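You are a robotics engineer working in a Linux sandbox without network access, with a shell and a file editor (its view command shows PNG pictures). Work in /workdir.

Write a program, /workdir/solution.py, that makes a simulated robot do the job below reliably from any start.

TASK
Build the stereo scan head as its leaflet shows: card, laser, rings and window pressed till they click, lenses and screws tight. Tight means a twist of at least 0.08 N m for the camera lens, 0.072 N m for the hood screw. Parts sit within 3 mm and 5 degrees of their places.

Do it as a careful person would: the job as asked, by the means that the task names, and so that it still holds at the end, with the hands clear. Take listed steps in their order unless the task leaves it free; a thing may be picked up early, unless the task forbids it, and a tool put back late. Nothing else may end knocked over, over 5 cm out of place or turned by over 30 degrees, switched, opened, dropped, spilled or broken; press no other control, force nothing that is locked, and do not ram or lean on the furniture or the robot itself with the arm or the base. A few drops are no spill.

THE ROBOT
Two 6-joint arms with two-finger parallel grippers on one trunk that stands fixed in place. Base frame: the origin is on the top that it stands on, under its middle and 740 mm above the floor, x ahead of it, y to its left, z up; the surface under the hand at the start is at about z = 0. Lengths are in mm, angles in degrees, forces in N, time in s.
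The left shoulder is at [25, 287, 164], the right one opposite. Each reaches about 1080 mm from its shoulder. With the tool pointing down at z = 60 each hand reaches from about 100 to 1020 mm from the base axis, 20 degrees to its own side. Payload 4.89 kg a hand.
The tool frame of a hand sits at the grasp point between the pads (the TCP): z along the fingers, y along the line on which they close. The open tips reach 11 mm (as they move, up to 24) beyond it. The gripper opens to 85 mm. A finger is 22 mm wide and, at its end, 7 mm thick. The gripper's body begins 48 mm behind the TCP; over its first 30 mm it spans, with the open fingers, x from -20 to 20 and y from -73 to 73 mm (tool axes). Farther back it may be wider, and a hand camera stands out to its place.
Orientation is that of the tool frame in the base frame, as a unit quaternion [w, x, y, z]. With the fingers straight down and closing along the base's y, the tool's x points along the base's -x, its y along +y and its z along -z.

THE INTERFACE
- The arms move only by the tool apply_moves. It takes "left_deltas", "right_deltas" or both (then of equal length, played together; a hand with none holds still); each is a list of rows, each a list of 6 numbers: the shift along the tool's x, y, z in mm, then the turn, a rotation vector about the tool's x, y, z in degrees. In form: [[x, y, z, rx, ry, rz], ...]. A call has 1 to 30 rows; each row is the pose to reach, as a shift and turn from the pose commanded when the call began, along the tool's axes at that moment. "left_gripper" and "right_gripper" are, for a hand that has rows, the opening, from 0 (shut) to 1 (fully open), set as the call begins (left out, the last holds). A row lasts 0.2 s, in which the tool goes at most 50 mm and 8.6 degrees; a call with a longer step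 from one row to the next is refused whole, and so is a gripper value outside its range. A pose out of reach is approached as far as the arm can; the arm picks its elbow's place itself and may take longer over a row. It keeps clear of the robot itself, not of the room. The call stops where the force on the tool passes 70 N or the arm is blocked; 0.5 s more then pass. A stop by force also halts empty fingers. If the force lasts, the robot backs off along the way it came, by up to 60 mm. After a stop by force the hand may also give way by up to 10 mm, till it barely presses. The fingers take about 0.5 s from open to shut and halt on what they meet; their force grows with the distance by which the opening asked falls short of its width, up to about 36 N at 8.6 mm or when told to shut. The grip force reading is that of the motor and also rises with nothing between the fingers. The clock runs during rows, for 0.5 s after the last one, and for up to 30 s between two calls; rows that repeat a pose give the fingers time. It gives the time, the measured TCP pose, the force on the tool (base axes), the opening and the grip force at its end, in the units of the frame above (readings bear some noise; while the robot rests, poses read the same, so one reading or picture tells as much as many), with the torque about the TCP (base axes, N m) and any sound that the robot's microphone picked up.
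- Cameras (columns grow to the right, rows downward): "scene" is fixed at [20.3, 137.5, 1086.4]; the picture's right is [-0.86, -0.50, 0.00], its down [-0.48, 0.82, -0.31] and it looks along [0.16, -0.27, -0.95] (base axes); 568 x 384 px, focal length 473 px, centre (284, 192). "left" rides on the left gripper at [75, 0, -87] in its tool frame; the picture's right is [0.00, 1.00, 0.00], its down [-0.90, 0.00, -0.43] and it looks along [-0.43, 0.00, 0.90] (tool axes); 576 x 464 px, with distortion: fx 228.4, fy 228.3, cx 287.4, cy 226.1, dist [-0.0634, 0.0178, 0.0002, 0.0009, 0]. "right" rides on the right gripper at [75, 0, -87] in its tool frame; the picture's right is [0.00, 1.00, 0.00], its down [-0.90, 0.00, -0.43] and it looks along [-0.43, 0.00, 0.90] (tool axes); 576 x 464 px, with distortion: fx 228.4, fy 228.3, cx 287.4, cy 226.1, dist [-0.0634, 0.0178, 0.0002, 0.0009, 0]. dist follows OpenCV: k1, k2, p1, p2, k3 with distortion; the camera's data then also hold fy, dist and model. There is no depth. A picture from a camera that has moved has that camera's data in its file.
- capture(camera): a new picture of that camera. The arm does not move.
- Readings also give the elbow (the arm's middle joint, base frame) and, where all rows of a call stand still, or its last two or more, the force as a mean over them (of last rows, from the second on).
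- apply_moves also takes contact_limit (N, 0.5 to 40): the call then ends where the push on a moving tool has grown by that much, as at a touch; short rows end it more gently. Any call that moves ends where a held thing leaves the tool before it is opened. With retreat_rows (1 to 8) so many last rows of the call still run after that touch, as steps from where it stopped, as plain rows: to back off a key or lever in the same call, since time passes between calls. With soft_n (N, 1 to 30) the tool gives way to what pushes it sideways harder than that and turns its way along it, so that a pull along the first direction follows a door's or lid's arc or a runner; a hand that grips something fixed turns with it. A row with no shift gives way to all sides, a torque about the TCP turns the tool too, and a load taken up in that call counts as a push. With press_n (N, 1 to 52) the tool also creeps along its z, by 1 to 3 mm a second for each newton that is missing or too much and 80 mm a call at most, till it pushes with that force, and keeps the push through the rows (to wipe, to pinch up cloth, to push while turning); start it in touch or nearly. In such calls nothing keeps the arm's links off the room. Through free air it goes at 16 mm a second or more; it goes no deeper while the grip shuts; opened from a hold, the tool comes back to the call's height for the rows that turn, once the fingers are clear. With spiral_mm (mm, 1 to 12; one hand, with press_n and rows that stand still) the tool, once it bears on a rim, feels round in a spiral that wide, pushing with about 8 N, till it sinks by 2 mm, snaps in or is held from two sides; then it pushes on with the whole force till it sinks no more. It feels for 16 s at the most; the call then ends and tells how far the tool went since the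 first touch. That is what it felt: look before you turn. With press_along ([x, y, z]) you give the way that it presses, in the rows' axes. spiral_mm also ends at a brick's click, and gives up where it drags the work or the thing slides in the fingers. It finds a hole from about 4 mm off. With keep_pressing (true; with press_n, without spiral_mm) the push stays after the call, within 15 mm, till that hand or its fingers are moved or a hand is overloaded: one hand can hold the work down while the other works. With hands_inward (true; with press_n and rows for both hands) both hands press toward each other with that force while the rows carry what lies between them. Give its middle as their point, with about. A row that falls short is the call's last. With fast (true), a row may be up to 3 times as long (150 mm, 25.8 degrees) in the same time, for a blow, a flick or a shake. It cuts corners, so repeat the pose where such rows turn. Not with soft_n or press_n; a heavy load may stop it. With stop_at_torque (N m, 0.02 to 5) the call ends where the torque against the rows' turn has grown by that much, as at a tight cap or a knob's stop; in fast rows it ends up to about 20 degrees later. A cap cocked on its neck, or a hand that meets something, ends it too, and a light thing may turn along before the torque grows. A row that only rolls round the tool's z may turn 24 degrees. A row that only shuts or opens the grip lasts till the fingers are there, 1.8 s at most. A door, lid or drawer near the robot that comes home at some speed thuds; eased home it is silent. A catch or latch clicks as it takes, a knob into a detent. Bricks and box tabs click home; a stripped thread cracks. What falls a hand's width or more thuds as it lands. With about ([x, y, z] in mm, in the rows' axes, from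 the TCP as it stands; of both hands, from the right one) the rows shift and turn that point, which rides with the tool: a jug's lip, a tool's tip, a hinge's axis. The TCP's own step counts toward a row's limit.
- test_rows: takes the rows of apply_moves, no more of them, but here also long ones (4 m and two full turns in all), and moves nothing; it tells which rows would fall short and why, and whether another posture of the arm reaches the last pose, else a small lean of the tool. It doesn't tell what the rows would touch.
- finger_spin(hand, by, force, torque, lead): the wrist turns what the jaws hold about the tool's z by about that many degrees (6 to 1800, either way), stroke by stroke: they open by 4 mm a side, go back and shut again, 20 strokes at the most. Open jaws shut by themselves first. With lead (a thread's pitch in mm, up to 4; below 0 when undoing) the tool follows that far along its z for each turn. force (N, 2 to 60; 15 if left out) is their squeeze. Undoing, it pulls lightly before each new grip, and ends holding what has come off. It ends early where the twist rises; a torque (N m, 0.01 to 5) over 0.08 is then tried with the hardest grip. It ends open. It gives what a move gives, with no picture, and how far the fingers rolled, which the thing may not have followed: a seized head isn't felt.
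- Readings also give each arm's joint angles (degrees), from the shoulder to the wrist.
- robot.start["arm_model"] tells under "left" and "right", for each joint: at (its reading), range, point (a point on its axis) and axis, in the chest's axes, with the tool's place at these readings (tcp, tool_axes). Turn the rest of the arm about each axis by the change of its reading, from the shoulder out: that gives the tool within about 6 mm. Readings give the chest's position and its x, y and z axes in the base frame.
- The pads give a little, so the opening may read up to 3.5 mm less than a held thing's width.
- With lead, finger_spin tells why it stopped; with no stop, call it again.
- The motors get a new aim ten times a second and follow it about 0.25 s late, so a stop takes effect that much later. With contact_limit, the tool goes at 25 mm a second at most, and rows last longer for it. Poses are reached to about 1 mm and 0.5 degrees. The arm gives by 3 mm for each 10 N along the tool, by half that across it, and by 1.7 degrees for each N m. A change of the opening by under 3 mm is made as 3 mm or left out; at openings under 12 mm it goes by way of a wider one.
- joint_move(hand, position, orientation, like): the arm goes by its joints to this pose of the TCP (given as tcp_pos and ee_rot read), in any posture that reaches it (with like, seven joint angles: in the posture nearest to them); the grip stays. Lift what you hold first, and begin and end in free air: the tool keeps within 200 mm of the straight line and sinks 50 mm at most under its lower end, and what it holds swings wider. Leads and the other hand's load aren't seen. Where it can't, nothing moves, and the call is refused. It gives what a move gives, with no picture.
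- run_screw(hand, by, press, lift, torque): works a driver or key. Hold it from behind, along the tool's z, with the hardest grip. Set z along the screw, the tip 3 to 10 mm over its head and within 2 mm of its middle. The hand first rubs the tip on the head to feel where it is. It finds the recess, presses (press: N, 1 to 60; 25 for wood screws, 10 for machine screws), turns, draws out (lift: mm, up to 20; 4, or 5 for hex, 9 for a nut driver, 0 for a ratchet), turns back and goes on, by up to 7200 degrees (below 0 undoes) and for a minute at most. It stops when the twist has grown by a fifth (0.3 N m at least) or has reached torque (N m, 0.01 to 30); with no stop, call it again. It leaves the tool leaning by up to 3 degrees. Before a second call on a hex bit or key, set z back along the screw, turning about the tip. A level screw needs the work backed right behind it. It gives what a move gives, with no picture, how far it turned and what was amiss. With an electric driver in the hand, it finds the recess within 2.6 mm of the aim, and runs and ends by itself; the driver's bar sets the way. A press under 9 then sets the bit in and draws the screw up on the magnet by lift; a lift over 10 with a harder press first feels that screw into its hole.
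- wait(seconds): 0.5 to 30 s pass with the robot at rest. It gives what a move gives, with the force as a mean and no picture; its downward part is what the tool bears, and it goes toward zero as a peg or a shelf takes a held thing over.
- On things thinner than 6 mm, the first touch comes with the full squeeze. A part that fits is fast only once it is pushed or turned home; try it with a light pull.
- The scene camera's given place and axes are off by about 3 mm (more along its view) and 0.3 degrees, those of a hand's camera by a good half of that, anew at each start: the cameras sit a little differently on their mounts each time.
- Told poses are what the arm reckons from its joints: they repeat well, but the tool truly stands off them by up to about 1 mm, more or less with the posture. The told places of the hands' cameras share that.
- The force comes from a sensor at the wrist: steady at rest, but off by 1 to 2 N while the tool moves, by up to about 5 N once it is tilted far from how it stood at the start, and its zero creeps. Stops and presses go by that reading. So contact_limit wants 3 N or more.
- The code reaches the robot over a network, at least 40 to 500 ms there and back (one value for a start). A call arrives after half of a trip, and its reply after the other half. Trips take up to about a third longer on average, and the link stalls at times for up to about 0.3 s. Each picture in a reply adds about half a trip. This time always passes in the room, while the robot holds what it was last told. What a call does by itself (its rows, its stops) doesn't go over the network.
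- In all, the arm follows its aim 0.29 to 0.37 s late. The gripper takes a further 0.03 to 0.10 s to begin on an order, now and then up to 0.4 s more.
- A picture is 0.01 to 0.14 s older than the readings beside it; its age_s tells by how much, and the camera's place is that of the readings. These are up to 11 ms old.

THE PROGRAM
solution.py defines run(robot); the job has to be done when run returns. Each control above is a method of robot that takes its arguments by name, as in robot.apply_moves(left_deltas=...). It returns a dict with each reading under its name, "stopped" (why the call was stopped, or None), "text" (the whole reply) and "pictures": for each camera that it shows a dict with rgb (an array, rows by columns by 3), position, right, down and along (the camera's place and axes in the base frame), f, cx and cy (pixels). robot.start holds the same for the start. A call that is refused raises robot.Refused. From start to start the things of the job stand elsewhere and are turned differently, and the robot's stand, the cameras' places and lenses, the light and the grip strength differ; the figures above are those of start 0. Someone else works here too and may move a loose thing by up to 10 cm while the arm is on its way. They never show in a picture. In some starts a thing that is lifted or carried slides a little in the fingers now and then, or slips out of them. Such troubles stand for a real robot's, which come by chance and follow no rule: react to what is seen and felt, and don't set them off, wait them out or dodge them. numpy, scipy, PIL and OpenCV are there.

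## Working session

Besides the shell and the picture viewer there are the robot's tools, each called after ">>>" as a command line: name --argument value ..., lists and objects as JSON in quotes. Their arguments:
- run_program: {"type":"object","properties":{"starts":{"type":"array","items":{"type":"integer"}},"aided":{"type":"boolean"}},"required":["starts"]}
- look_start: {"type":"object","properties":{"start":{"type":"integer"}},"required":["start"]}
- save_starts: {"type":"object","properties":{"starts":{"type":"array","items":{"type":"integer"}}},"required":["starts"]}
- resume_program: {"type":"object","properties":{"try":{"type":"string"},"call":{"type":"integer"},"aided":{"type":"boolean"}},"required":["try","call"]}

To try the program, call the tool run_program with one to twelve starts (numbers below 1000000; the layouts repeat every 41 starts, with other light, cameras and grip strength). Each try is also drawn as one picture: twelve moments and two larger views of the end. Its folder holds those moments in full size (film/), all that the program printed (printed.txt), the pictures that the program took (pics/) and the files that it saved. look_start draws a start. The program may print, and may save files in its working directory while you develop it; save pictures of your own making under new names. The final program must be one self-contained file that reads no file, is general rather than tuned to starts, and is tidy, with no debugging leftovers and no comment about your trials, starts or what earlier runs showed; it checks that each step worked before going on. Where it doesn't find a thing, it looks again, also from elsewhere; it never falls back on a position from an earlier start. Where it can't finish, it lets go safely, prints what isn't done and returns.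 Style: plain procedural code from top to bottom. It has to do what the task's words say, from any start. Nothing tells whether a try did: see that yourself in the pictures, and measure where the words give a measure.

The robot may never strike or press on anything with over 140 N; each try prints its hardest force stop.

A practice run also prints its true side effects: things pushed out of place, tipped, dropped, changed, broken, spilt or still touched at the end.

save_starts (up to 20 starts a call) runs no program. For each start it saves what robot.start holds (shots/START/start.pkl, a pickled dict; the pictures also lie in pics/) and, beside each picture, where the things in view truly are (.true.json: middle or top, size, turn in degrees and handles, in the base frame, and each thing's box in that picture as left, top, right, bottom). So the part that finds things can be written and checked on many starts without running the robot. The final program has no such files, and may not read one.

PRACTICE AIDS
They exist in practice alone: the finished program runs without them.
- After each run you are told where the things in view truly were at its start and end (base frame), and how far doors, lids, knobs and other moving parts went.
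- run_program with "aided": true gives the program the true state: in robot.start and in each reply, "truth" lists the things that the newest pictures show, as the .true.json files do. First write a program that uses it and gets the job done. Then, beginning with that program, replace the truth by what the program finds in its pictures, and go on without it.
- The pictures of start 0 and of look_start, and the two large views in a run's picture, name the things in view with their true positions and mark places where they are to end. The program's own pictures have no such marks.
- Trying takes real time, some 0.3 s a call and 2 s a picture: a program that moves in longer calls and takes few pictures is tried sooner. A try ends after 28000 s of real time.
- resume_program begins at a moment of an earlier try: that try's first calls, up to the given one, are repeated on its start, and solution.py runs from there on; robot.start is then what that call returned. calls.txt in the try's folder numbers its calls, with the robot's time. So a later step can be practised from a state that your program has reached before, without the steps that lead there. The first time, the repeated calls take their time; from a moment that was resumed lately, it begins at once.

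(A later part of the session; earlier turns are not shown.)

```bash
cd /workdir && ls && wc -l src/*.py && cat solution.py && cat src/a0_note.py src/a_geometry.py src/b_parts.py
```

```text
dev
pics
runs
shots
solution.py
src
start0
v
    1 src/a0_note.py
  163 src/a_geometry.py
  136 src/b_parts.py
  177 src/c_vision.py
  328 src/d_motion.py
  202 src/e_finding.py
   50 src/f_clutter.py
  222 src/g_survey.py
  162 src/h_grips.py
  183 src/i_handling.py
  139 src/j_fitting.py
   54 src/k_job.py
 1817 total
exec(open('/workdir/dev/dbg.py').read())
_ts=take_stock; CNT=[0]
def take_stock(robot):
    CNT[0]+=1
    if CNT[0]>3: raise SystemExit('too many surveys')
    _ts(robot)
def run(robot):
    robot=Spy(robot); start_up(robot); take_stock(robot); note('cpu',time.process_time())
    add_to_head(loose('chassis')[0],shift()); save_state(robot,'stock')
    for i,(kind,seat) in enumerate(STEPS):
        log('=====',i,kind,robot.n); do_step(robot,kind,seat); save_state(robot,f'{i}')
    for h in HANDS: park(robot,h)
    note('cpu',time.process_time())
def note(*a): pass
import itertools

import cv2
import numpy as np
from scipy import ndimage
from scipy.spatial.transform import Rotation

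HANDS = ("left", "right")
OTHER = {"left": "right", "right": "left"}
UP = np.array([0.0, 0.0, 1.0])


class Trouble(Exception):
    """A step did not work out."""


# ---------------------------------------------------------------- frames (4 x 4, mm and degrees)

def frame(position=(0, 0, 0), axes=np.eye(3)):
    result = np.eye(4)
    result[:3, :3] = axes
    result[:3, 3] = position
    return result


def shift(x=0.0, y=0.0, z=0.0):
    return frame((x, y, z))


def turn(x=0.0, y=0.0, z=0.0):
    return frame(axes=cv2.Rodrigues(np.radians([x, y, z]))[0])


def twist(six):
    return shift(*six[:3]) @ turn(*six[3:])


def untwist(pose):
    return np.r_[pose[:3, 3], Rotation.from_matrix(pose[:3, :3]).as_rotvec(degrees=True)]


def inverse(pose):
    return frame(-pose[:3, :3].T @ pose[:3, 3], pose[:3, :3].T)


def carry(pose, points):
    return np.asarray(points, float) @ pose[:3, :3].T + pose[:3, 3]


def unit(vector):
    return vector / np.maximum(np.linalg.norm(vector, axis=-1, keepdims=True), 1e-9)


def heading(vector):
    return np.degrees(np.arctan2(vector[1], vector[0]))


def angle_between(a, b):
    return np.degrees(np.arccos(np.clip(unit(a) @ unit(b), -1, 1)))


def fingers_down(position, yaw):
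    """Tool pose that points straight down; the hand camera looks along the heading yaw."""
    return shift(*position) @ turn(z=yaw) @ turn(y=180)


# ---------------------------------------------------------------- shapes

def block(length, width, z0, z1, colour=None, x=0.0, y=0.0, corner=0.5, edged=True):
    """A box standing on the part's x-y plane; edged tells whether its edges show clearly."""
    return {"middle": np.array([x, y, (z0 + z1) / 2]), "half": np.array([length, width, z1 - z0]) / 2,
            "corner": corner, "round": False, "colour": colour, "edged": edged}


def drum(diameter, z0, z1, colour=None, x=0.0, y=0.0, edged=True):
    return dict(block(diameter, diameter, z0, z1, colour, x, y, diameter / 2, edged), round=True)


def distance_to(solid, points):
    """Distance of points (in the solid's part frame) from the solid; below zero inside it."""
    offset = np.abs(points - solid["middle"])
    if solid["round"]:
        offset = np.stack([np.hypot(offset[..., 0], offset[..., 1]), offset[..., 2]], -1) - solid["half"][1:]
    else:
        offset = offset - solid["half"]
    return np.linalg.norm(np.maximum(offset, 0), axis=-1) + np.minimum(offset.max(-1), 0)


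def ray_span(solid, eye, points, shrink=0.15):
    """Where the rays from eye (0) through points (1) enter and leave the solid."""
    start, way, half = eye - solid["middle"], points - eye, solid["half"] - shrink
    way = np.where(np.abs(way) < 1e-9, 1e-9, way)
    a, b = (-half - start) / way, (half - start) / way
    enter, leave = np.minimum(a, b).max(1), np.maximum(a, b).min(1)
    if solid["round"]:
        square = (way[:, :2] ** 2).sum(1)
        nearest = -(way[:, :2] @ start[:2]) / square
        depth = nearest ** 2 - (start[:2] @ start[:2] - half[0] ** 2) / square
        root = np.sqrt(np.maximum(depth, 0))
        enter, leave = np.maximum(enter, nearest - root), np.minimum(leave, nearest + root)
    return enter, leave


def perimeter(solid, spacing):
    """Points round the solid's cross-section, with their outward normals."""
    corner = solid["corner"]
    core = solid["half"][:2] - corner
    count = max(int(np.ceil(corner * np.pi / 2 / spacing)), 3) if solid["round"] else 0
    points, normals = [], []
    for quarter, signs in enumerate([(1, 1), (-1, 1), (-1, -1), (1, -1)]):
        for angle in (quarter + (np.arange(count) + 0.5) / max(count, 1)) * np.pi / 2:
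            normals.append([np.cos(angle), np.sin(angle)])
            points.append(corner * np.array(normals[-1]))
        if not solid["round"]:
            normal = np.round([np.cos((quarter + 1) * np.pi / 2), np.sin((quarter + 1) * np.pi / 2)])
            first = core * signs + corner * normal
            last = 2 * (first @ normal) * normal - first
            steps = max(int(np.linalg.norm(last - first) / spacing), 1)
            for share in (np.arange(steps) + 1) / (steps + 1):
                normals.append(normal)
                points.append(first + share * (last - first))
    return np.array(points) + solid["middle"][:2], np.array(normals)


def outline(solid, eye, spacing):
    """Points on the solid's contour as seen from eye, with tangents and outward normals."""
    z0, z1 = solid["middle"][2] - solid["half"][2], solid["middle"][2] + solid["half"][2]
    flat, side = perimeter(solid, spacing)
    side = np.c_[side, np.zeros(len(side))]
    facing = ((eye[:2] - flat) * side[:, :2]).sum(1) > 0
    points, tangents, normals = [], [], []
    for z, cap in ((z0, -UP), (z1, UP)):
        on = facing != ((eye[2] - z) * cap[2] > 0)
        points.append(np.c_[flat[on], np.full(on.sum(), z)])
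        tangents.append(np.cross(UP, side[on]))
        normals.append(side[on] + cap)
    core = solid["half"][:2] - solid["corner"]
    pivots = solid["middle"][:2] + core * np.array([(1, 1), (-1, 1), (-1, -1), (1, -1)])
    ways = pivots - eye[:2]
    reach = np.linalg.norm(ways, axis=1)
    if facing.any() and reach.min() > solid["corner"]:
        ahead = unit(solid["middle"][:2] - eye[:2])
        angles = np.arctan2(ahead[0] * ways[:, 1] - ahead[1] * ways[:, 0], ways @ ahead)
        steps = max(int((z1 - z0) / spacing), 1)
        heights = z0 + (z1 - z0) * (np.arange(steps) + 1) / (steps + 1)
        for sign in (1, -1):
            graze = sign * angles + np.arcsin(solid["corner"] / reach)
            angle = np.arctan2(ahead[1], ahead[0]) + sign * (graze.max() + np.pi / 2)
            normal = np.array([np.cos(angle), np.sin(angle), 0])
            foot = pivots[graze.argmax()] + solid["corner"] * normal[:2]
            points.append(np.c_[np.tile(foot, (steps, 1)), heights])
            tangents.append(np.tile(UP, (steps, 1)))
            normals.append(np.tile(normal, (steps, 1)))
    return np.vstack(points), np.vstack(tangents), np.vstack(normals)


def rim(solid, eye, spacing):
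    """The edge of the solid's top face (a pocket's mouth, a print), where eye is above it."""
    z = solid["middle"][2] + solid["half"][2]
    flat, side = perimeter(solid, spacing)
    points, side = np.c_[flat, np.full(len(flat), z)], np.c_[side, np.zeros(len(side))]
    on = unit(eye - points)[:, 2] > 0.25
    return points[on], np.cross(UP, side[on]), side[on]


# ---------------------------------------------------------------- the gripper

def tip_reach(opening):
    """How far the finger tips stand beyond the TCP at this opening."""
    return np.sqrt(57.5 ** 2 - (opening / 2 - 5.7) ** 2) - 33.0


def gripper_solids(opening):
    tip, half = tip_reach(opening), opening / 2
    solids = [block(40, 80, -80, -46)]
    for side in (1, -1):
        solids += [block(22, 8, tip - 38, tip, y=side * (half + 4)),
                   block(22, 14, tip - 38, tip - 5, y=side * (half + 7)),
                   block(36, 34 + 0.3 * half, -80, tip - 40, y=side * (0.85 * half + 14))]
    return solids


def gripper_balls(opening):
    """The hand as balls (x, y, z, radius) in its tool frame."""
    tip, half = tip_reach(opening), opening / 2
    knuckle = np.array([58.0, -62 - 0.27 * opening])
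    joint = np.array([half + 20, tip - 48])
    balls = [(0, 0, -150, 40), (0, 0, -122, 40), (0, 0, -72, 26), (0, 24, -82, 24), (0, -24, -82, 24),
             (80, 0, -99, 21), (55, 0, -112, 12), (-45, 0, -112, 21), (-45, 0, -94, 21)]
    for side in (1, -1):
        for x in (-7.5, 0, 7.5):
            balls.append((x, side * (half + 3.7), tip - 3.7, 3.7))
        for x, back in itertools.product((-4.5, 4.5), (12, 22, 32)):
            balls.append((x, side * (half + 7.2), tip - back, 7.2))
        for x in (-8, 8):
            balls += [(x, side * (half + 8), tip - 47, 11), (x, side * (half / 2 + 10), tip / 2 - 58, 11)]
        for share in (0, 0.5, 1):
            y, z = joint + share * (knuckle - joint)
            balls.append((0, side * y, z, 12))
    return np.array(balls, float)


# ---------------------------------------------------------------- the things of the job
# A part's frame has its origin under its middle, and z up as it sits in the finished head.

DECK, LEDGE, HOOD_TOP, BOSS_TOP = 14.0, 6.0, 43.3, 49.2
ROOF = LEDGE + HOOD_TOP
CAMERA_X, SCREW_X, SINK_AT, LASER_AT, SLOT_Y = 68.0, 104.0, (-22.0, -8.0), (20.0, -4.0), 19.3


def lying(height, middle, tilt=90.0, spin=0.0):
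    return shift(z=height) @ turn(y=tilt) @ turn(z=spin) @ shift(z=-middle)


def toppled(height):
    return shift(z=height) @ turn(x=180)


# solids: the body; marks: holes and prints on top faces; rests: the ways it may lie on the bench, the
# usual one first; key: a colour blob that gives it away (colour, height, radius), or a pair of such
# blobs (and their distance); count: how many the job has.
MODELS = {
    "chassis": {
        "solids": [block(234, 58, 0, LEDGE, "grey", corner=5), block(224, 50, LEDGE, DECK, "grey", edged=False),
                   *[drum(10.5, DECK, 46, "yellow", side * SCREW_X) for side in (1, -1)]],
        "marks": [*[block(29.8, 29.8, 0, DECK, "shade", side * CAMERA_X) for side in (1, -1)],
                  block(25.8, 25.8, 0, DECK, "shade", *SINK_AT), drum(20.8, 0, DECK, "shade", *LASER_AT),
                  block(80.8, 2.3, 0, DECK, "shade", 0, SLOT_Y),
                  *[drum(5, 0, 46, "shade", side * SCREW_X) for side in (1, -1)]],
        "rests": [shift()], "key": ("yellow", 34, 5, 2 * SCREW_X), "body": "grey", "count": 1, "views": (6,)},
    "hood": {
        "solids": [block(234, 58, 0, HOOD_TOP, "light", corner=2),
                   drum(19.5, HOOD_TOP, BOSS_TOP, None, *LASER_AT, edged=False),
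                   *[drum(35, HOOD_TOP, BOSS_TOP, None, side * CAMERA_X, edged=False) for side in (1, -1)]],
        "marks": [*[block(1.9, 24, 0, HOOD_TOP, "shade", -34 + 4.8 * i, -8, 0.1) for i in range(6)],
                  *[drum(5.4, 0, HOOD_TOP, "shade", side * SCREW_X) for side in (1, -1)],
                  *[drum(29.2, 0, BOSS_TOP, "hole", side * CAMERA_X) for side in (1, -1)],
                  drum(14.6, 0, BOSS_TOP, "hole", *LASER_AT)],
        "rests": [shift()], "key": ("hole", 46, 11, 2 * CAMERA_X), "body": None, "count": 1, "views": (6,)},
    "holder": {
        "solids": [block(110, 90, 0, 16, "slate", corner=7)],
        "marks": [drum(5.4, 0, 16, "shade", side * 28, 22.4) for side in (1, -1)],
        "rests": [shift()], "key": ("slate", 14, 36), "body": "slate", "count": 1, "period": 180},
    "card": {
        "solids": [block(79.5, 1.6, 0, 37.4, "green", corner=0.1), block(25.8, 4, 12.5, 34.5, "metal", 0, -2.8),
                   *[block(13, 1.4, 15.5, 26.5, "shade", side * 28, -1.5, 0.1) for side in (1, -1)]],
        "rests": [shift(z=4), lying(0.8, 18.7, spin=-90), lying(2.8, 18.7, spin=90)],
        "key": ("green", 26, 18), "body": None, "count": 1, "sunk": 13, "sure": 0.45, "views": (6, 170)},
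    "sink": {
        "solids": [block(25, 25, 0, 34.2, "copper", corner=0.2)],
        "rests": [shift(), lying(12.5, 17), lying(12.5, 17, spin=90), toppled(34.2)],
        "key": ("copper", 14, 12), "body": "copper", "count": 1, "period": 180},
    "laser": {
        "solids": [drum(19.8, 0, 22, "blue"), drum(20.2, 22, 30, "yellow"), drum(19.8, 30, 38, "blue"),
                   drum(12.2, 38, 41.8, None, edged=False)],
        "rests": [lying(10, 19), shift(), toppled(41.8)], "key": ("blue", 10, 13), "body": "blue", "count": 1, "period": 0},
    "module": {
        "solids": [block(28.6, 28.6, 0, 30.5, "red", corner=2), drum(25.3, 30.5, 35.5, "metal")],
        "rests": [shift(), lying(14.3, 15), toppled(35.5)], "key": ("red", 14, 14), "body": "red", "count": 2, "period": 90},
    "screw": {
        "solids": [drum(5, 0, 22, "steel"), drum(9, 22, 26, "steel")],
        "rests": [lying(3.6, 15, 83), toppled(26)], "key": ("steel", 3.5, 6), "body": "steel", "count": 2, "period": 0},
    "lens": {
        "solids": [drum(16, 0, 5.5, "metal", edged=False), drum(23.5, 5.5, 21.4, "dark"),
                   drum(25.4, 21.4, 23.6, "metal", edged=False), drum(27.2, 23.6, 41, "dark")],
        "rests": [lying(13.2, 23, 87), shift(), toppled(41)], "key": ("dark", 13, 13), "body": "dark", "count": 2, "period": 0},
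    "ring": {
        "solids": [drum(52, 0, 11.8, "dark")],
        "marks": [drum(35.5, 0, 11.8, "open")],
        "rests": [shift(), toppled(11.8)], "key": ("dark", 8, 26), "body": "dark", "count": 2, "period": 0},
    "window": {
        "solids": [drum(26, 0, 15.4, "blue")],
        "marks": [drum(18, 0, 15.4, "shade")],
        "rests": [shift(), lying(13, 7.7), toppled(15.4)], "key": ("blue", 9, 12), "body": "blue", "count": 1, "period": 0},
    "driver": {
        "solids": [drum(5.5, 0, 105, edged=False), drum(25, 105, 128, "copper"), drum(31, 128, 188, "dark"),
                   drum(31, 188, 200, "copper")],
        "rests": [lying(14.5, 155, 86)], "key": ("copper", 14, 10, 78), "body": "dark", "count": 1},
}


def middle_of(model):
    """The middle of the thing's main body, on its own z axis."""
    return UP * np.average([solid["middle"][2] for solid in model["solids"]],
                           weights=[solid["half"].prod() for solid in model["solids"]])


def balls_of(model):
    """A carried thing as balls (x, y, z, radius) in its own frame."""
    balls = []
    for solid in model["solids"]:
        radius = min(solid["half"].min(), 8.0) if not solid["round"] else min(solid["half"].min(), 14.0)
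        room = solid["half"] - radius
        spots = [np.linspace(-r, r, int(np.ceil(2 * r / max(2 * radius, 14))) + 1) for r in room]
        for spot in itertools.product(*spots):
            across = np.hypot(spot[0], spot[1])
            scale = min(1.0, room[0] / across) if solid["round"] and across else 1.0
            balls.append([*(solid["middle"] + np.array(spot) * (scale, scale, 1)), radius])
    return np.array(balls)
```

```bash
cd /workdir && cat src/d_motion.py src/j_fitting.py src/k_job.py
```

```text
# ---------------------------------------------------------------- what the program knows

now = {}                                    # the latest readings
heard = []                                  # the sounds so far
aim = {}                                    # the pose last commanded for each tool
held = {hand: None for hand in HANDS}       # the thing in each hand
things = []                                 # kind, pose and state: "loose", "held" (with grasp) or "fitted" (with seat)
bench = {"fixtures": [], "points": None, "clutter": None, "mirages": [], "dropped": set()}
chance = np.random.default_rng(0)


def take_in(reply):
    now.update(reply)
    heard.extend(line for line in reply["text"].splitlines() if line.startswith("heard"))
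    return reply


def standing(*but):
    """The things that are on the bench or in the head, but for these."""
    return [thing for thing in things if thing["state"] != "held" and not any(thing is other for other in but)]


def forget(thing):
    things[:] = [other for other in things if other is not thing]
    for hand in HANDS:
        if held[hand] is thing:
            held[hand] = None


def tool(hand):
    w, x, y, z = now[hand + "_ee_rot"]
    return frame(now[hand + "_tcp_pos"], Rotation.from_quat([x, y, z, w]).as_matrix())


def joints(hand):
    return np.delete(np.array(now[hand + "_joint angles"], float), 2)


def opening(hand):
    return float(now[hand + "_width"])


def pose_of(thing):
    for hand in HANDS:
        if held[hand] is thing:
            return tool(hand) @ thing["grasp"]
    return thing["pose"]


# ---------------------------------------------------------------- the arms
# The left arm is the mirror image of the right one, so the formulas are those of the right.

MIRROR = {"left": np.diag([1.0, -1.0, 1.0, 1.0]), "right": np.eye(4)}
SHOULDER = np.array([60.0, -420.0, 164.0])
UPPER_ARM, FOREARM, SIDESTEP, WRIST, HAND = 425.0, 392.0, 134.0, 100.0, 242.0
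JOINT_LOW = np.array([-166, -90, 8, -60, 14, -170])
JOINT_HIGH = np.array([166, 108, 160, 268, 166, 170])
PARKS = np.array([[-35, -15, 85, 70, 90, 0], [-150, 0, 50, 50, 90, 0], [-90, 0, 50, 50, 90, 0]], float)
TALLEST_PART = 48.0
TRUNK = [drum(100, 0, 56), block(180, 56, 56, 112, x=-18), block(44, 44, 112, 1500)]


def solve_arm(hand, pose):
    """Joint angles that put the tool at pose (elbow up), or None."""
    pose = MIRROR[hand] @ pose @ MIRROR[hand]
    across, along = pose[:3, 0], pose[:3, 2]
    wrist = pose[:3, 3] - HAND * along - SHOULDER
    radius = np.hypot(wrist[0], wrist[1])
    if radius < SIDESTEP + 20:
        return None
    pan = np.arctan2(wrist[1], wrist[0]) - np.arcsin(SIDESTEP / radius)
    out, side = np.array([np.cos(pan), np.sin(pan), 0]), np.array([-np.sin(pan), np.cos(pan), 0])
    pitch = np.arctan2(-along @ out, -along[2])
    link = np.cos(pitch) * out - np.sin(pitch) * UP
    ahead, high = (wrist - WRIST * link) @ out, (wrist - WRIST * link)[2]
    bend = (ahead ** 2 + high ** 2 - UPPER_ARM ** 2 - FOREARM ** 2) / (2 * UPPER_ARM * FOREARM)
    if abs(bend) > 1:
        return None
    elbow = np.arccos(bend)
    lift = np.arctan2(ahead, high) - np.arctan2(FOREARM * np.sin(elbow), UPPER_ARM + FOREARM * bend)
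    roll = np.arctan2(across @ np.cross(link, along), -across @ link)
    angles = np.degrees([pan, lift, elbow, lift + elbow - pitch, np.arccos(np.clip(along @ side, -1, 1)), roll])
    return angles if (angles > JOINT_LOW).all() and (angles < JOINT_HIGH).all() else None


def place_arm(hand, postures):
    """For each row of joint angles: the tool's pose, and the arm's links as balls."""
    pan, lift, elbow, nod, swing, roll = np.radians(np.atleast_2d(postures)).T[..., None]
    out = np.hstack([np.cos(pan), np.sin(pan), 0 * pan])
    side = np.cross(UP, out)
    upper = UPPER_ARM * (np.sin(lift) * out + np.cos(lift) * UP)
    lower = FOREARM * (np.sin(lift + elbow) * out + np.cos(lift + elbow) * UP)
    pitch = lift + elbow - nod
    link = np.cos(pitch) * out - np.sin(pitch) * UP
    along = np.cos(swing) * side - np.sin(swing) * (np.sin(pitch) * out + np.cos(pitch) * UP)
    across = np.sin(roll) * np.cross(link, along) - np.cos(roll) * link
    first = SHOULDER + upper + lower
    last = first + SIDESTEP * side + WRIST * link
    poses = np.tile(np.eye(4), (len(out), 1, 1))
    poses[:, :3] = np.stack([across, np.cross(along, across), along, last + HAND * along], -1)
    balls = [(SHOULDER + 0 * out - down * UP, 72) for down in (0, 60, 120)]
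    balls += [(SHOULDER + step * side, 64) for step in (70, 115, 152)]
    balls += [(SHOULDER + 138 * side + share * upper, 54) for share in np.linspace(0.14, 0.86, 7)]
    balls += [(SHOULDER + step * side + upper, 66) for step in (10, 75, 145)]
    balls += [(SHOULDER + 7 * side + upper + share * lower, 48) for share in np.linspace(0.15, 0.88, 7)]
    balls += [(first + step * side, 46) for step in (-12, 35, 85)]
    balls += [(last + step * link, 46) for step in (-115, -70, -35)]
    balls += [(last + step * along, 44) for step in (-20, 20, 60)]
    centres = np.stack([centre for centre, _ in balls], 1) @ MIRROR[hand][:3, :3]
    return MIRROR[hand] @ poses @ MIRROR[hand], centres, np.array([radius for _, radius in balls], float)


def arm_balls(hand, postures, width, load=None):
    """Centres and radii of the links, the hand and its load, and the number of link balls."""
    poses, centres, radii = place_arm(hand, postures)
    local = gripper_balls(width)
    if load is not None:
        extra = balls_of(MODELS[load["kind"]])
        local = np.vstack([local, np.c_[carry(load["grasp"], extra[:, :3]), extra[:, 3]]])
    riding = np.einsum("nij,kj->nki", poses[:, :3, :3], local[:, :3]) + poses[:, None, :3, 3]
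    return np.concatenate([centres, riding], 1), np.r_[radii, local[:, 3]], len(radii)


def gaps(centres, radii, others, other_radii):
    """Least distance between two sets of balls, for each posture."""
    square = ((centres ** 2).sum(-1)[..., None] + (others ** 2).sum(-1)[..., None, :]
              - 2 * centres @ np.swapaxes(others, -1, -2))
    return (np.sqrt(np.maximum(square, 0)) - radii[:, None] - other_radii).min((-1, -2))


def clearance(hand, postures, width=None, load="held", skip=(), partner="present", floor=0.0):
    """Free space (mm) round the arm in each posture, less the margin that its links need."""
    load = held[hand] if isinstance(load, str) else load
    centres, radii, links = arm_balls(hand, postures, opening(hand) if width is None else width, load)
    padded = radii + np.where(np.arange(len(radii)) < links, 6, np.clip(radii - 8, 0, 4))
    free = [(centres[:, 3:, 2] - padded[3:] - np.where(radii[3:] < 8, floor or -25, floor)).min(1),
            gaps(centres[:, links - 3:], radii[links - 3:], centres[:, :16], radii[:16]) - 12,
            gaps(centres[:, links:], radii[links:], centres[:, 16:links - 6], radii[16:links - 6]) - 8]
    if partner is not None:
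        other = OTHER[hand]
        posture = joints(other) if isinstance(partner, str) else partner
        theirs, their_radii, _ = arm_balls(other, posture, opening(other), held[other])
        free.append(gaps(centres, padded, theirs[0], their_radii) - 12)
    obstacles = [(thing["pose"], MODELS[thing["kind"]]["solids"], 0) for thing in standing(*skip)]
    obstacles += [(np.eye(4), TRUNK, 4), *[(pose, solids, 4) for pose, solids in bench["fixtures"]]]
    for pose, solids, margin in obstacles:
        local = carry(inverse(pose), centres[:, 3:])
        free += [(distance_to(solid, local) - padded[3:]).min(1) - margin for solid in solids]
    if bench["clutter"] is not None:
        free.append((clutter_distance(centres[:, 3:]) - padded[3:]).min(1))
    return np.min(free, axis=0)


def room(hand, poses, width, load=None, skip=()):
    """The least clearance of the hand in these poses, the other arm aside; -inf out of reach."""
    postures = [solve_arm(hand, pose) for pose in poses]
    if any(posture is None for posture in postures):
        return -np.inf
    return clearance(hand, np.array(postures), width, load, skip, None).min()


def between(start, end, step=3.0):
    return np.linspace(start, end, int(np.abs(end - start).max() / step) + 2)


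def plan(hand, goal):
    """Postures from the present one to goal that keep clear of everything, or None."""
    start = joints(hand)
    ends = clearance(hand, np.array([start, goal]), floor=TALLEST_PART)

    def passable(a, b):
        path = between(a, b, 1.5)
        far = [np.abs(path - end).max(1) for end in (start, goal)]
        need = np.minimum(14, np.minimum(*[min(free, 14) - 1.5 + 0.7 * f for free, f in zip(ends, far)]))
        return all((clearance(hand, path[i::4], floor=TALLEST_PART) >= need[i::4]).all()
                   for i in (2, 0, 1, 3) if len(path) > i)

    if passable(start, goal):
        return [start, goal]
    trees = [[[start]], [[goal]]]
    poses = place_arm(hand, np.array([start, goal]))[0]
    raised = [solve_arm(hand, shift(z=rise) @ pose) for rise in (50, 110, 200) for pose in poses]
    for attempt in range(260):
        if attempt < len(raised):
            via = raised[attempt]
        else:
            via = start + chance.uniform() * (goal - start)
            via += chance.normal(size=6) * (25, 18, 25, 20, 12, 50) * chance.uniform(0.3, 1.5)
            via = np.clip(via - (0, 8, 8, 16, 0, 0), JOINT_LOW, JOINT_HIGH)
        if via is None or clearance(hand, via, floor=TALLEST_PART)[0] < 14:
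            continue
        reached = []
        for tree in trees:
            nearest = sorted(tree, key=lambda branch: np.abs(branch[-1] - via).sum())[:3]
            branch = next((branch for branch in nearest if passable(branch[-1], via)), None)
            if branch is not None:
                tree.append(branch + [via])
                reached.append(tree[-1])
        if len(reached) == 2:
            route = reached[0] + reached[1][-2::-1]
            for i in range(len(route) - 2, 0, -1):
                if passable(route[i - 1], route[i + 1]):
                    del route[i]
            return route
    return None


# ---------------------------------------------------------------- moving

PLAY = np.array([0.45, 0.45, 0.45, 0.25, 0.25, 0.25])   # how far a tool may rest from its aim


def play(robot, hand, poses, **options):
    """Run the tool through these poses, one row each. Returns the last reply."""
    while poses:
        rows = [untwist(inverse(aim[hand]) @ pose) for pose in poses[:30]]
        wide = [i for i, row in enumerate(rows) if np.linalg.norm(row[3:]) > 150]
        rows = rows[:wide[0]] if wide else rows
        reply = take_in(robot.apply_moves(**{hand + "_deltas": np.round(rows, 3).tolist()}, **options))
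        aim[hand], poses = poses[len(rows) - 1], poses[len(rows):]
        error = untwist(inverse(aim[hand]) @ tool(hand))
        aim[hand] = tool(hand) if reply["stopped"] else aim[hand] @ twist(error - np.clip(error, -PLAY, PLAY))
        check_load(hand)
        if reply["stopped"] or np.linalg.norm(error[:3]) > 15:
            break
    return reply


def check_load(hand):
    """Notice when the thing has slipped out of the fingers."""
    thing = held[hand]
    if thing is not None and opening(hand) < max(0.6 * thing["width"] - 1, 1.0):
        thing.update(pose=pose_of(thing), state="loose", astray=True)
        held[hand] = None
        bench["dropped"].add(thing["kind"])
        raise Trouble(f"the {thing['kind']} slipped out of the {hand} hand")


def straight(start, end, speed):
    """Poses along the straight line from start to end, at speed (mm/s) or a little less."""
    change = untwist(inverse(start) @ end)
    count = int(max(np.linalg.norm(change[:3]) / (0.2 * speed), np.linalg.norm(change[3:]) / 8)) + 1
    return [start @ twist(change * (i + 1) / count) for i in range(count)]


def glide(robot, hand, goal, speed=120, **options):
    return play(robot, hand, straight(aim[hand], goal, speed), **options)


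def arrived(hand, goal):
    error = untwist(inverse(goal) @ tool(hand))
    return np.linalg.norm(error[:3]) < 8 and np.linalg.norm(error[3:]) < 2


def follow(robot, hand, route, last):
    """Go through the postures of a route, easing in and out, and end at the pose last."""
    dense = np.vstack([between(a, b, 0.5) for a, b in zip(route, route[1:])])
    poses = place_arm(hand, dense)[0]
    turned = Rotation.from_matrix(np.swapaxes(poses[:-1, :3, :3], 1, 2) @ poses[1:, :3, :3]).magnitude()
    effort = np.maximum.reduce([np.linalg.norm(np.diff(poses[:, :3, 3], axis=0), axis=1) / 40,
                                np.degrees(turned) / 7.2, np.abs(np.diff(dense, axis=0)).max(1) / 10])
    done = np.r_[0, np.cumsum(effort)]
    pace = np.ones(int(np.ceil(done[-1])) + 2)
    pace[[0, -1]] = 0.4
    marks = np.cumsum(pace)[:-1] / pace.sum() * done[-1]
    stops = np.array([np.interp(marks, done, column) for column in dense.T]).T
    play(robot, hand, [*place_arm(hand, stops)[0], last])


def travel(robot, hand, goal, alone=True):
    """Take the tool to the pose goal by a free way; the other arm steps aside if it must."""
    posture = solve_arm(hand, goal)
    if posture is None:
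        raise Trouble(f"the {hand} hand cannot reach a pose")
    for _ in range(3):
        if alone:
            give_way(robot, OTHER[hand], [posture])
        route = plan(hand, posture)
        if route is None and alone:
            park(robot, OTHER[hand], PARKS[1])
            route = plan(hand, posture)
        if route is None:
            break
        follow(robot, hand, route, goal)
        if arrived(hand, goal):
            return
        aim[hand] = tool(hand)
        glide(robot, hand, shift(z=30) @ aim[hand])
    raise Trouble(f"the {hand} hand finds no free way")


def park(robot, hand, posture=PARKS[0]):
    if np.abs(joints(hand) - posture).max() < 3:
        return
    route = plan(hand, posture)
    if route is None:
        raise Trouble(f"the {hand} hand finds no way aside")
    follow(robot, hand, route, place_arm(hand, posture)[0][0])


def room_left(hand, posture, postures):
    """How far this arm, in posture, stays from the other one in its postures."""
    mine, radii, _ = arm_balls(hand, posture, 85)
    theirs, their_radii, _ = arm_balls(OTHER[hand], np.array(postures), 85)
    return gaps(theirs, their_radii, mine[0], radii).min()


def give_way(robot, hand, postures):
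    """Park this arm if it stands where the other one, in these postures, has to be."""
    way = np.vstack([between(joints(OTHER[hand]), postures[0], 8), postures])
    if room_left(hand, joints(hand), way) < 50:
        room = [min(room_left(hand, posture, way), 50) for posture in PARKS]
        park(robot, hand, PARKS[int(np.argmax(room))])


def set_grip(robot, hand, width):
    """Open or shut the fingers to width (mm) and wait till they are there."""
    return play(robot, hand, [aim[hand]], **{hand + "_gripper": float(np.clip(width / 85, 0, 1))})


def snap(robot, hand):
    """A new picture from this hand's camera, with what it holds and where the arms are."""
    shot = develop(robot.capture(camera=hand)["pictures"][hand], hand, tool(hand), opening(hand))
    shot["load"] = [(pose_of(held[hand]), MODELS[held[hand]["kind"]]["solids"])] if held[hand] else []
    shot["arms"] = [arm_balls(side, joints(side), opening(side))[:2] for side in HANDS]
    return shot


# ---------------------------------------------------------------- fitting a part

# How far above its seat a part enters the head, and how far above it a snap or a thread first bears.
ENTRIES = {"card": (8, 1.5), "sink": (8, 0), "laser": (8, 1.5), "module": (8, 0), "hood": (42, 0), "screw": (22, 4.7),
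           "lens": (18, 3.2), "ring": (30, 1), "window": (6, 1)}
CLICKING = ("card", "laser", "ring", "window")
TWIST = {"screw": 0.11, "lens": 0.125}
# Spots round the expected one at which to try a part that lands on a rim; across the fingers it is surer.
PROBES = sorted(itertools.product(0.7 * np.arange(-4, 5), 0.65 * np.arange(-2, 3)),
                key=lambda spot: np.hypot(spot[0] / 1.5, spot[1]))[:27]


def clicked(since):
    return any(word in line for line in heard[since:] for word in ("snap", "click"))


def press(robot, hand, force):
    """Push along the tool with this force, then ease off again."""
    for rows, push in ((10, force), (6, 2)):
        play(robot, hand, [aim[hand]] * rows, press_n=push)
        aim[hand] = tool(hand)


def line_up(robot, hand, seat):
    """Bring the part over its seat and look at both. Returns the tool's pose at the seat, or None."""
    thing, goal = held[hand], None
    kind = thing["kind"]
    rise = shift(z=ENTRIES[kind][0] + (38 if seat[2, 3] < DECK and kind != "hood" else 28))
    for _ in range(4):
        poses = [pose for _, pose in fitting_poses(hand, kind, seat, thing["grasp"])]
        near = [pose for pose in poses if goal is not None and np.abs(untwist(inverse(goal) @ pose)).max() < 6]
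        if near or not poses:
            return near[0] if near else None
        goal = poses[0]
        hovers = [rise @ goal @ shift(y=aside) for aside in ((115, -115, 80, -80, 0) if kind == "hood" else (0,))]
        travel(robot, hand, max(hovers, key=lambda hover: min(room(hand, [hover], thing["width"], thing), 12)))
        shot = snap(robot, hand)
        check_grasp(hand, [shot])
        see_head(robot, shot)
    raise Trouble("the head does not keep still")


def feel_way_in(robot, hand, goal, short):
    """Lower the part; where it lands on a rim, lift it and try beside that spot. Tells whether it went in."""
    lag = (tool(hand)[:3, 3] - aim[hand][:3, 3]) * (1, 1, 0)
    for count, spot in enumerate(PROBES):
        target = goal @ shift(*spot)
        raised = shift(z=2.0 * (count > 0)) @ aim[hand]
        bottom = shift(-lag[0], -lag[1], -3) @ target
        beside = shift(z=raised[2, 3] - bottom[2, 3]) @ bottom
        play(robot, hand, [raised, beside, beside, *straight(beside, bottom, 11)], contact_limit=3.5)
        lag += 0.6 * (tool(hand)[:3, 3] - target[:3, 3]) * (1, 1, 0)
        note("probe", np.array(spot), (inverse(goal) @ tool(hand))[:3, 3] * (1, 1, -1))
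        if tool(hand)[2, 3] - goal[2, 3] < short:
            return True
    return False


def insert(robot, hand, goal):
    """Take the part down into its seat, and press it home if it has to click."""
    kind, since = held[hand]["kind"], len(heard)
    depth, bears = ENTRIES[kind]
    above = shift(z=depth + 14) @ goal
    if np.linalg.norm(tool(hand)[:3, 3] - above[:3, 3]) > 40:
        travel(robot, hand, shift(z=14) @ above)
    glide(robot, hand, above, 80)
    glide(robot, hand, shift(z={"hood": 11, "ring": 9}.get(kind, depth + 3)) @ goal, 15, contact_limit=4)
    if not feel_way_in(robot, hand, goal, bears + 2.8):
        glide(robot, hand, shift(z=14) @ above, 60)
        held[hand]["misfits"] = held[hand].get("misfits", 0) + 1
        raise Trouble(f"the {kind} does not go in")
    for force in (25, 34) if kind in CLICKING else ():
        if not clicked(since):
            press(robot, hand, force)
            note("pressed", force, clicked(since), tool(hand)[:3, 3] - goal[:3, 3])


def feel_top(robot, hand, pose, top, width=0.0):
    """Set the finger tips down under pose. Returns by how much what they touch is higher than top."""
    level = frame((pose[0, 3], pose[1, 3], top + tip_reach(width)), pose[:3, :3])
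    glide(robot, hand, shift(z=16) @ level, 80)
    set_grip(robot, hand, width)
    glide(robot, hand, shift(z=-7) @ level, 9, contact_limit=3)
    note("top", tool(hand)[2, 3] - level[2, 3])
    return tool(hand)[2, 3] - level[2, 3]


def stroke(robot, hand, pose, kind, first=False):
    """Roll the hand back, grip and turn the part on by one stroke. Returns why that ended early, if it did."""
    arc = STROKES[kind]
    if not first:
        roll = untwist(inverse(pose) @ aim[hand])[5]
        play(robot, hand, [pose @ turn(z=angle) for angle in np.linspace(roll, -arc / 2, int(abs(roll + arc / 2) / 20) + 2)[1:]])
    reply = take_in(robot.finger_spin(hand=hand, by=arc / 2 if first else arc, torque=TWIST[kind], lead=0.01))
    aim[hand] = pose @ turn(z=untwist(inverse(pose) @ tool(hand))[5])
    play(robot, hand, [aim[hand]]) if np.linalg.norm(tool(hand)[:3, 3] - pose[:3, 3]) > 0.9 else None
    if reply["stopped"]:
        note("spin", reply["stopped"], untwist(inverse(pose) @ tool(hand)))
    return reply["stopped"]


def tighten(robot, hand, over, kind):
    """Turn the part under the hand in, till its twist has risen to what is asked. Tells whether it has."""
    pose, risen = over, 0
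    for count in range(int((3400 if kind == "screw" else 1900) / STROKES[kind])):
        if kind == "screw" and (count == 0 or stop):
            feel_top(robot, hand, over, head_pose()[2, 3] + ROOF, 16)
            pose = frame(over[:3, 3] * (1, 1, 0) + (tool(hand)[2, 3] + 0.5) * UP, over[:3, :3])
        stop = stroke(robot, hand, pose, kind, kind == "lens" and count == 0)
        risen += "rose to the torque" in (stop or "")
        if risen == (2 if kind == "screw" else 1):
            note("strokes", count)
            return True
    return False


def fit_part(robot, hand, seat):
    """Set the part in this hand into its seat, make it fast and check that it is."""
    thing, since = held[hand], len(heard)
    kind = thing["kind"]
    goal = line_up(robot, hand, seat)
    if goal is None:
        return
    insert(robot, hand, goal)
    top = carry(head_pose() @ seat, (0, 0, height_of(kind)))[2]
    over = frame(tool(hand)[:3, 3], goal[:3, :3])
    if kind == "lens":
        held[hand], thing["state"] = None, "loose"
    else:
        release(robot, hand, 7)
    fast = tighten(robot, hand, over, kind) if kind in TWIST else clicked(since) or kind not in CLICKING
    glide(robot, hand, shift(z=8) @ aim[hand], 40)
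    excess = 0.0 if kind == "ring" else feel_top(robot, hand, over, top)
    glide(robot, hand, shift(z=STAND_OFF) @ aim[hand])
    note("fitted", kind, fast, excess)
    add_to_head(thing, seat)
    see_head(robot, snap(robot, hand))


# ---------------------------------------------------------------- the job

# The leaflet's steps after the chassis: each part and its seat, in the chassis's frame.
STEPS = [("card", shift(0, SLOT_Y, LEDGE)), ("sink", shift(*SINK_AT, LEDGE)), ("laser", shift(*LASER_AT, LEDGE)),
         *[("module", shift(side * CAMERA_X, 0, LEDGE)) for side in (1, -1)], ("hood", shift(z=LEDGE)),
         *[("screw", shift(side * SCREW_X, 0, ROOF - 22)) for side in (1, -1)],
         *[("lens", shift(side * CAMERA_X, 0, 37.5)) for side in (1, -1)],
         *[("ring", shift(side * CAMERA_X, 0, ROOF)) for side in (1, -1)], ("window", shift(*LASER_AT, ROOF))]


def loose(kind):
    return [thing for thing in things if thing["kind"] == kind and thing["state"] == "loose"]


def advance(robot, kind, seat):
    """Do the next thing that brings a part of this kind into its seat."""
    hand = next((hand for hand in HANDS if held[hand] is not None), None)
    if hand is None and not loose(kind):
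        take_stock(robot)
    elif hand is None:
        merits = [max([way["merit"] for way in ways_to_take(thing, seat)], default=-99) for thing in loose(kind)]
        fetch(robot, loose(kind)[int(np.argmax(merits))], seat)
    elif fitting_poses(hand, kind, seat, held[hand]["grasp"]):
        fit_part(robot, hand, seat)
    else:
        poses = meeting(hand, seat)
        if poses:
            hand_over(robot, hand, *poses)
        else:
            put_aside(robot, hand, seat)


def do_step(robot, kind, seat):
    """Work at one step till it is done, recovering from what goes wrong on the way."""
    done = len(fitted())
    for _ in range(16):
        try:
            advance(robot, kind, seat)
        except (Trouble, robot.Refused) as trouble:
            print(trouble)
            note("TROUBLE", trouble)
        if len(fitted()) > done:
            return
    raise Trouble(f"the {kind} could not be fitted")


def start_up(robot):
    take_in(robot.start)
    bench["fixtures"] = [(np.eye(4), [block(400, 2000, 0, 265, x=720)])]
    for hand in HANDS:
        aim[hand] = tool(hand)
        glide(robot, hand, shift(z=max(345 - aim[hand][2, 3], 1)) @ aim[hand])
```

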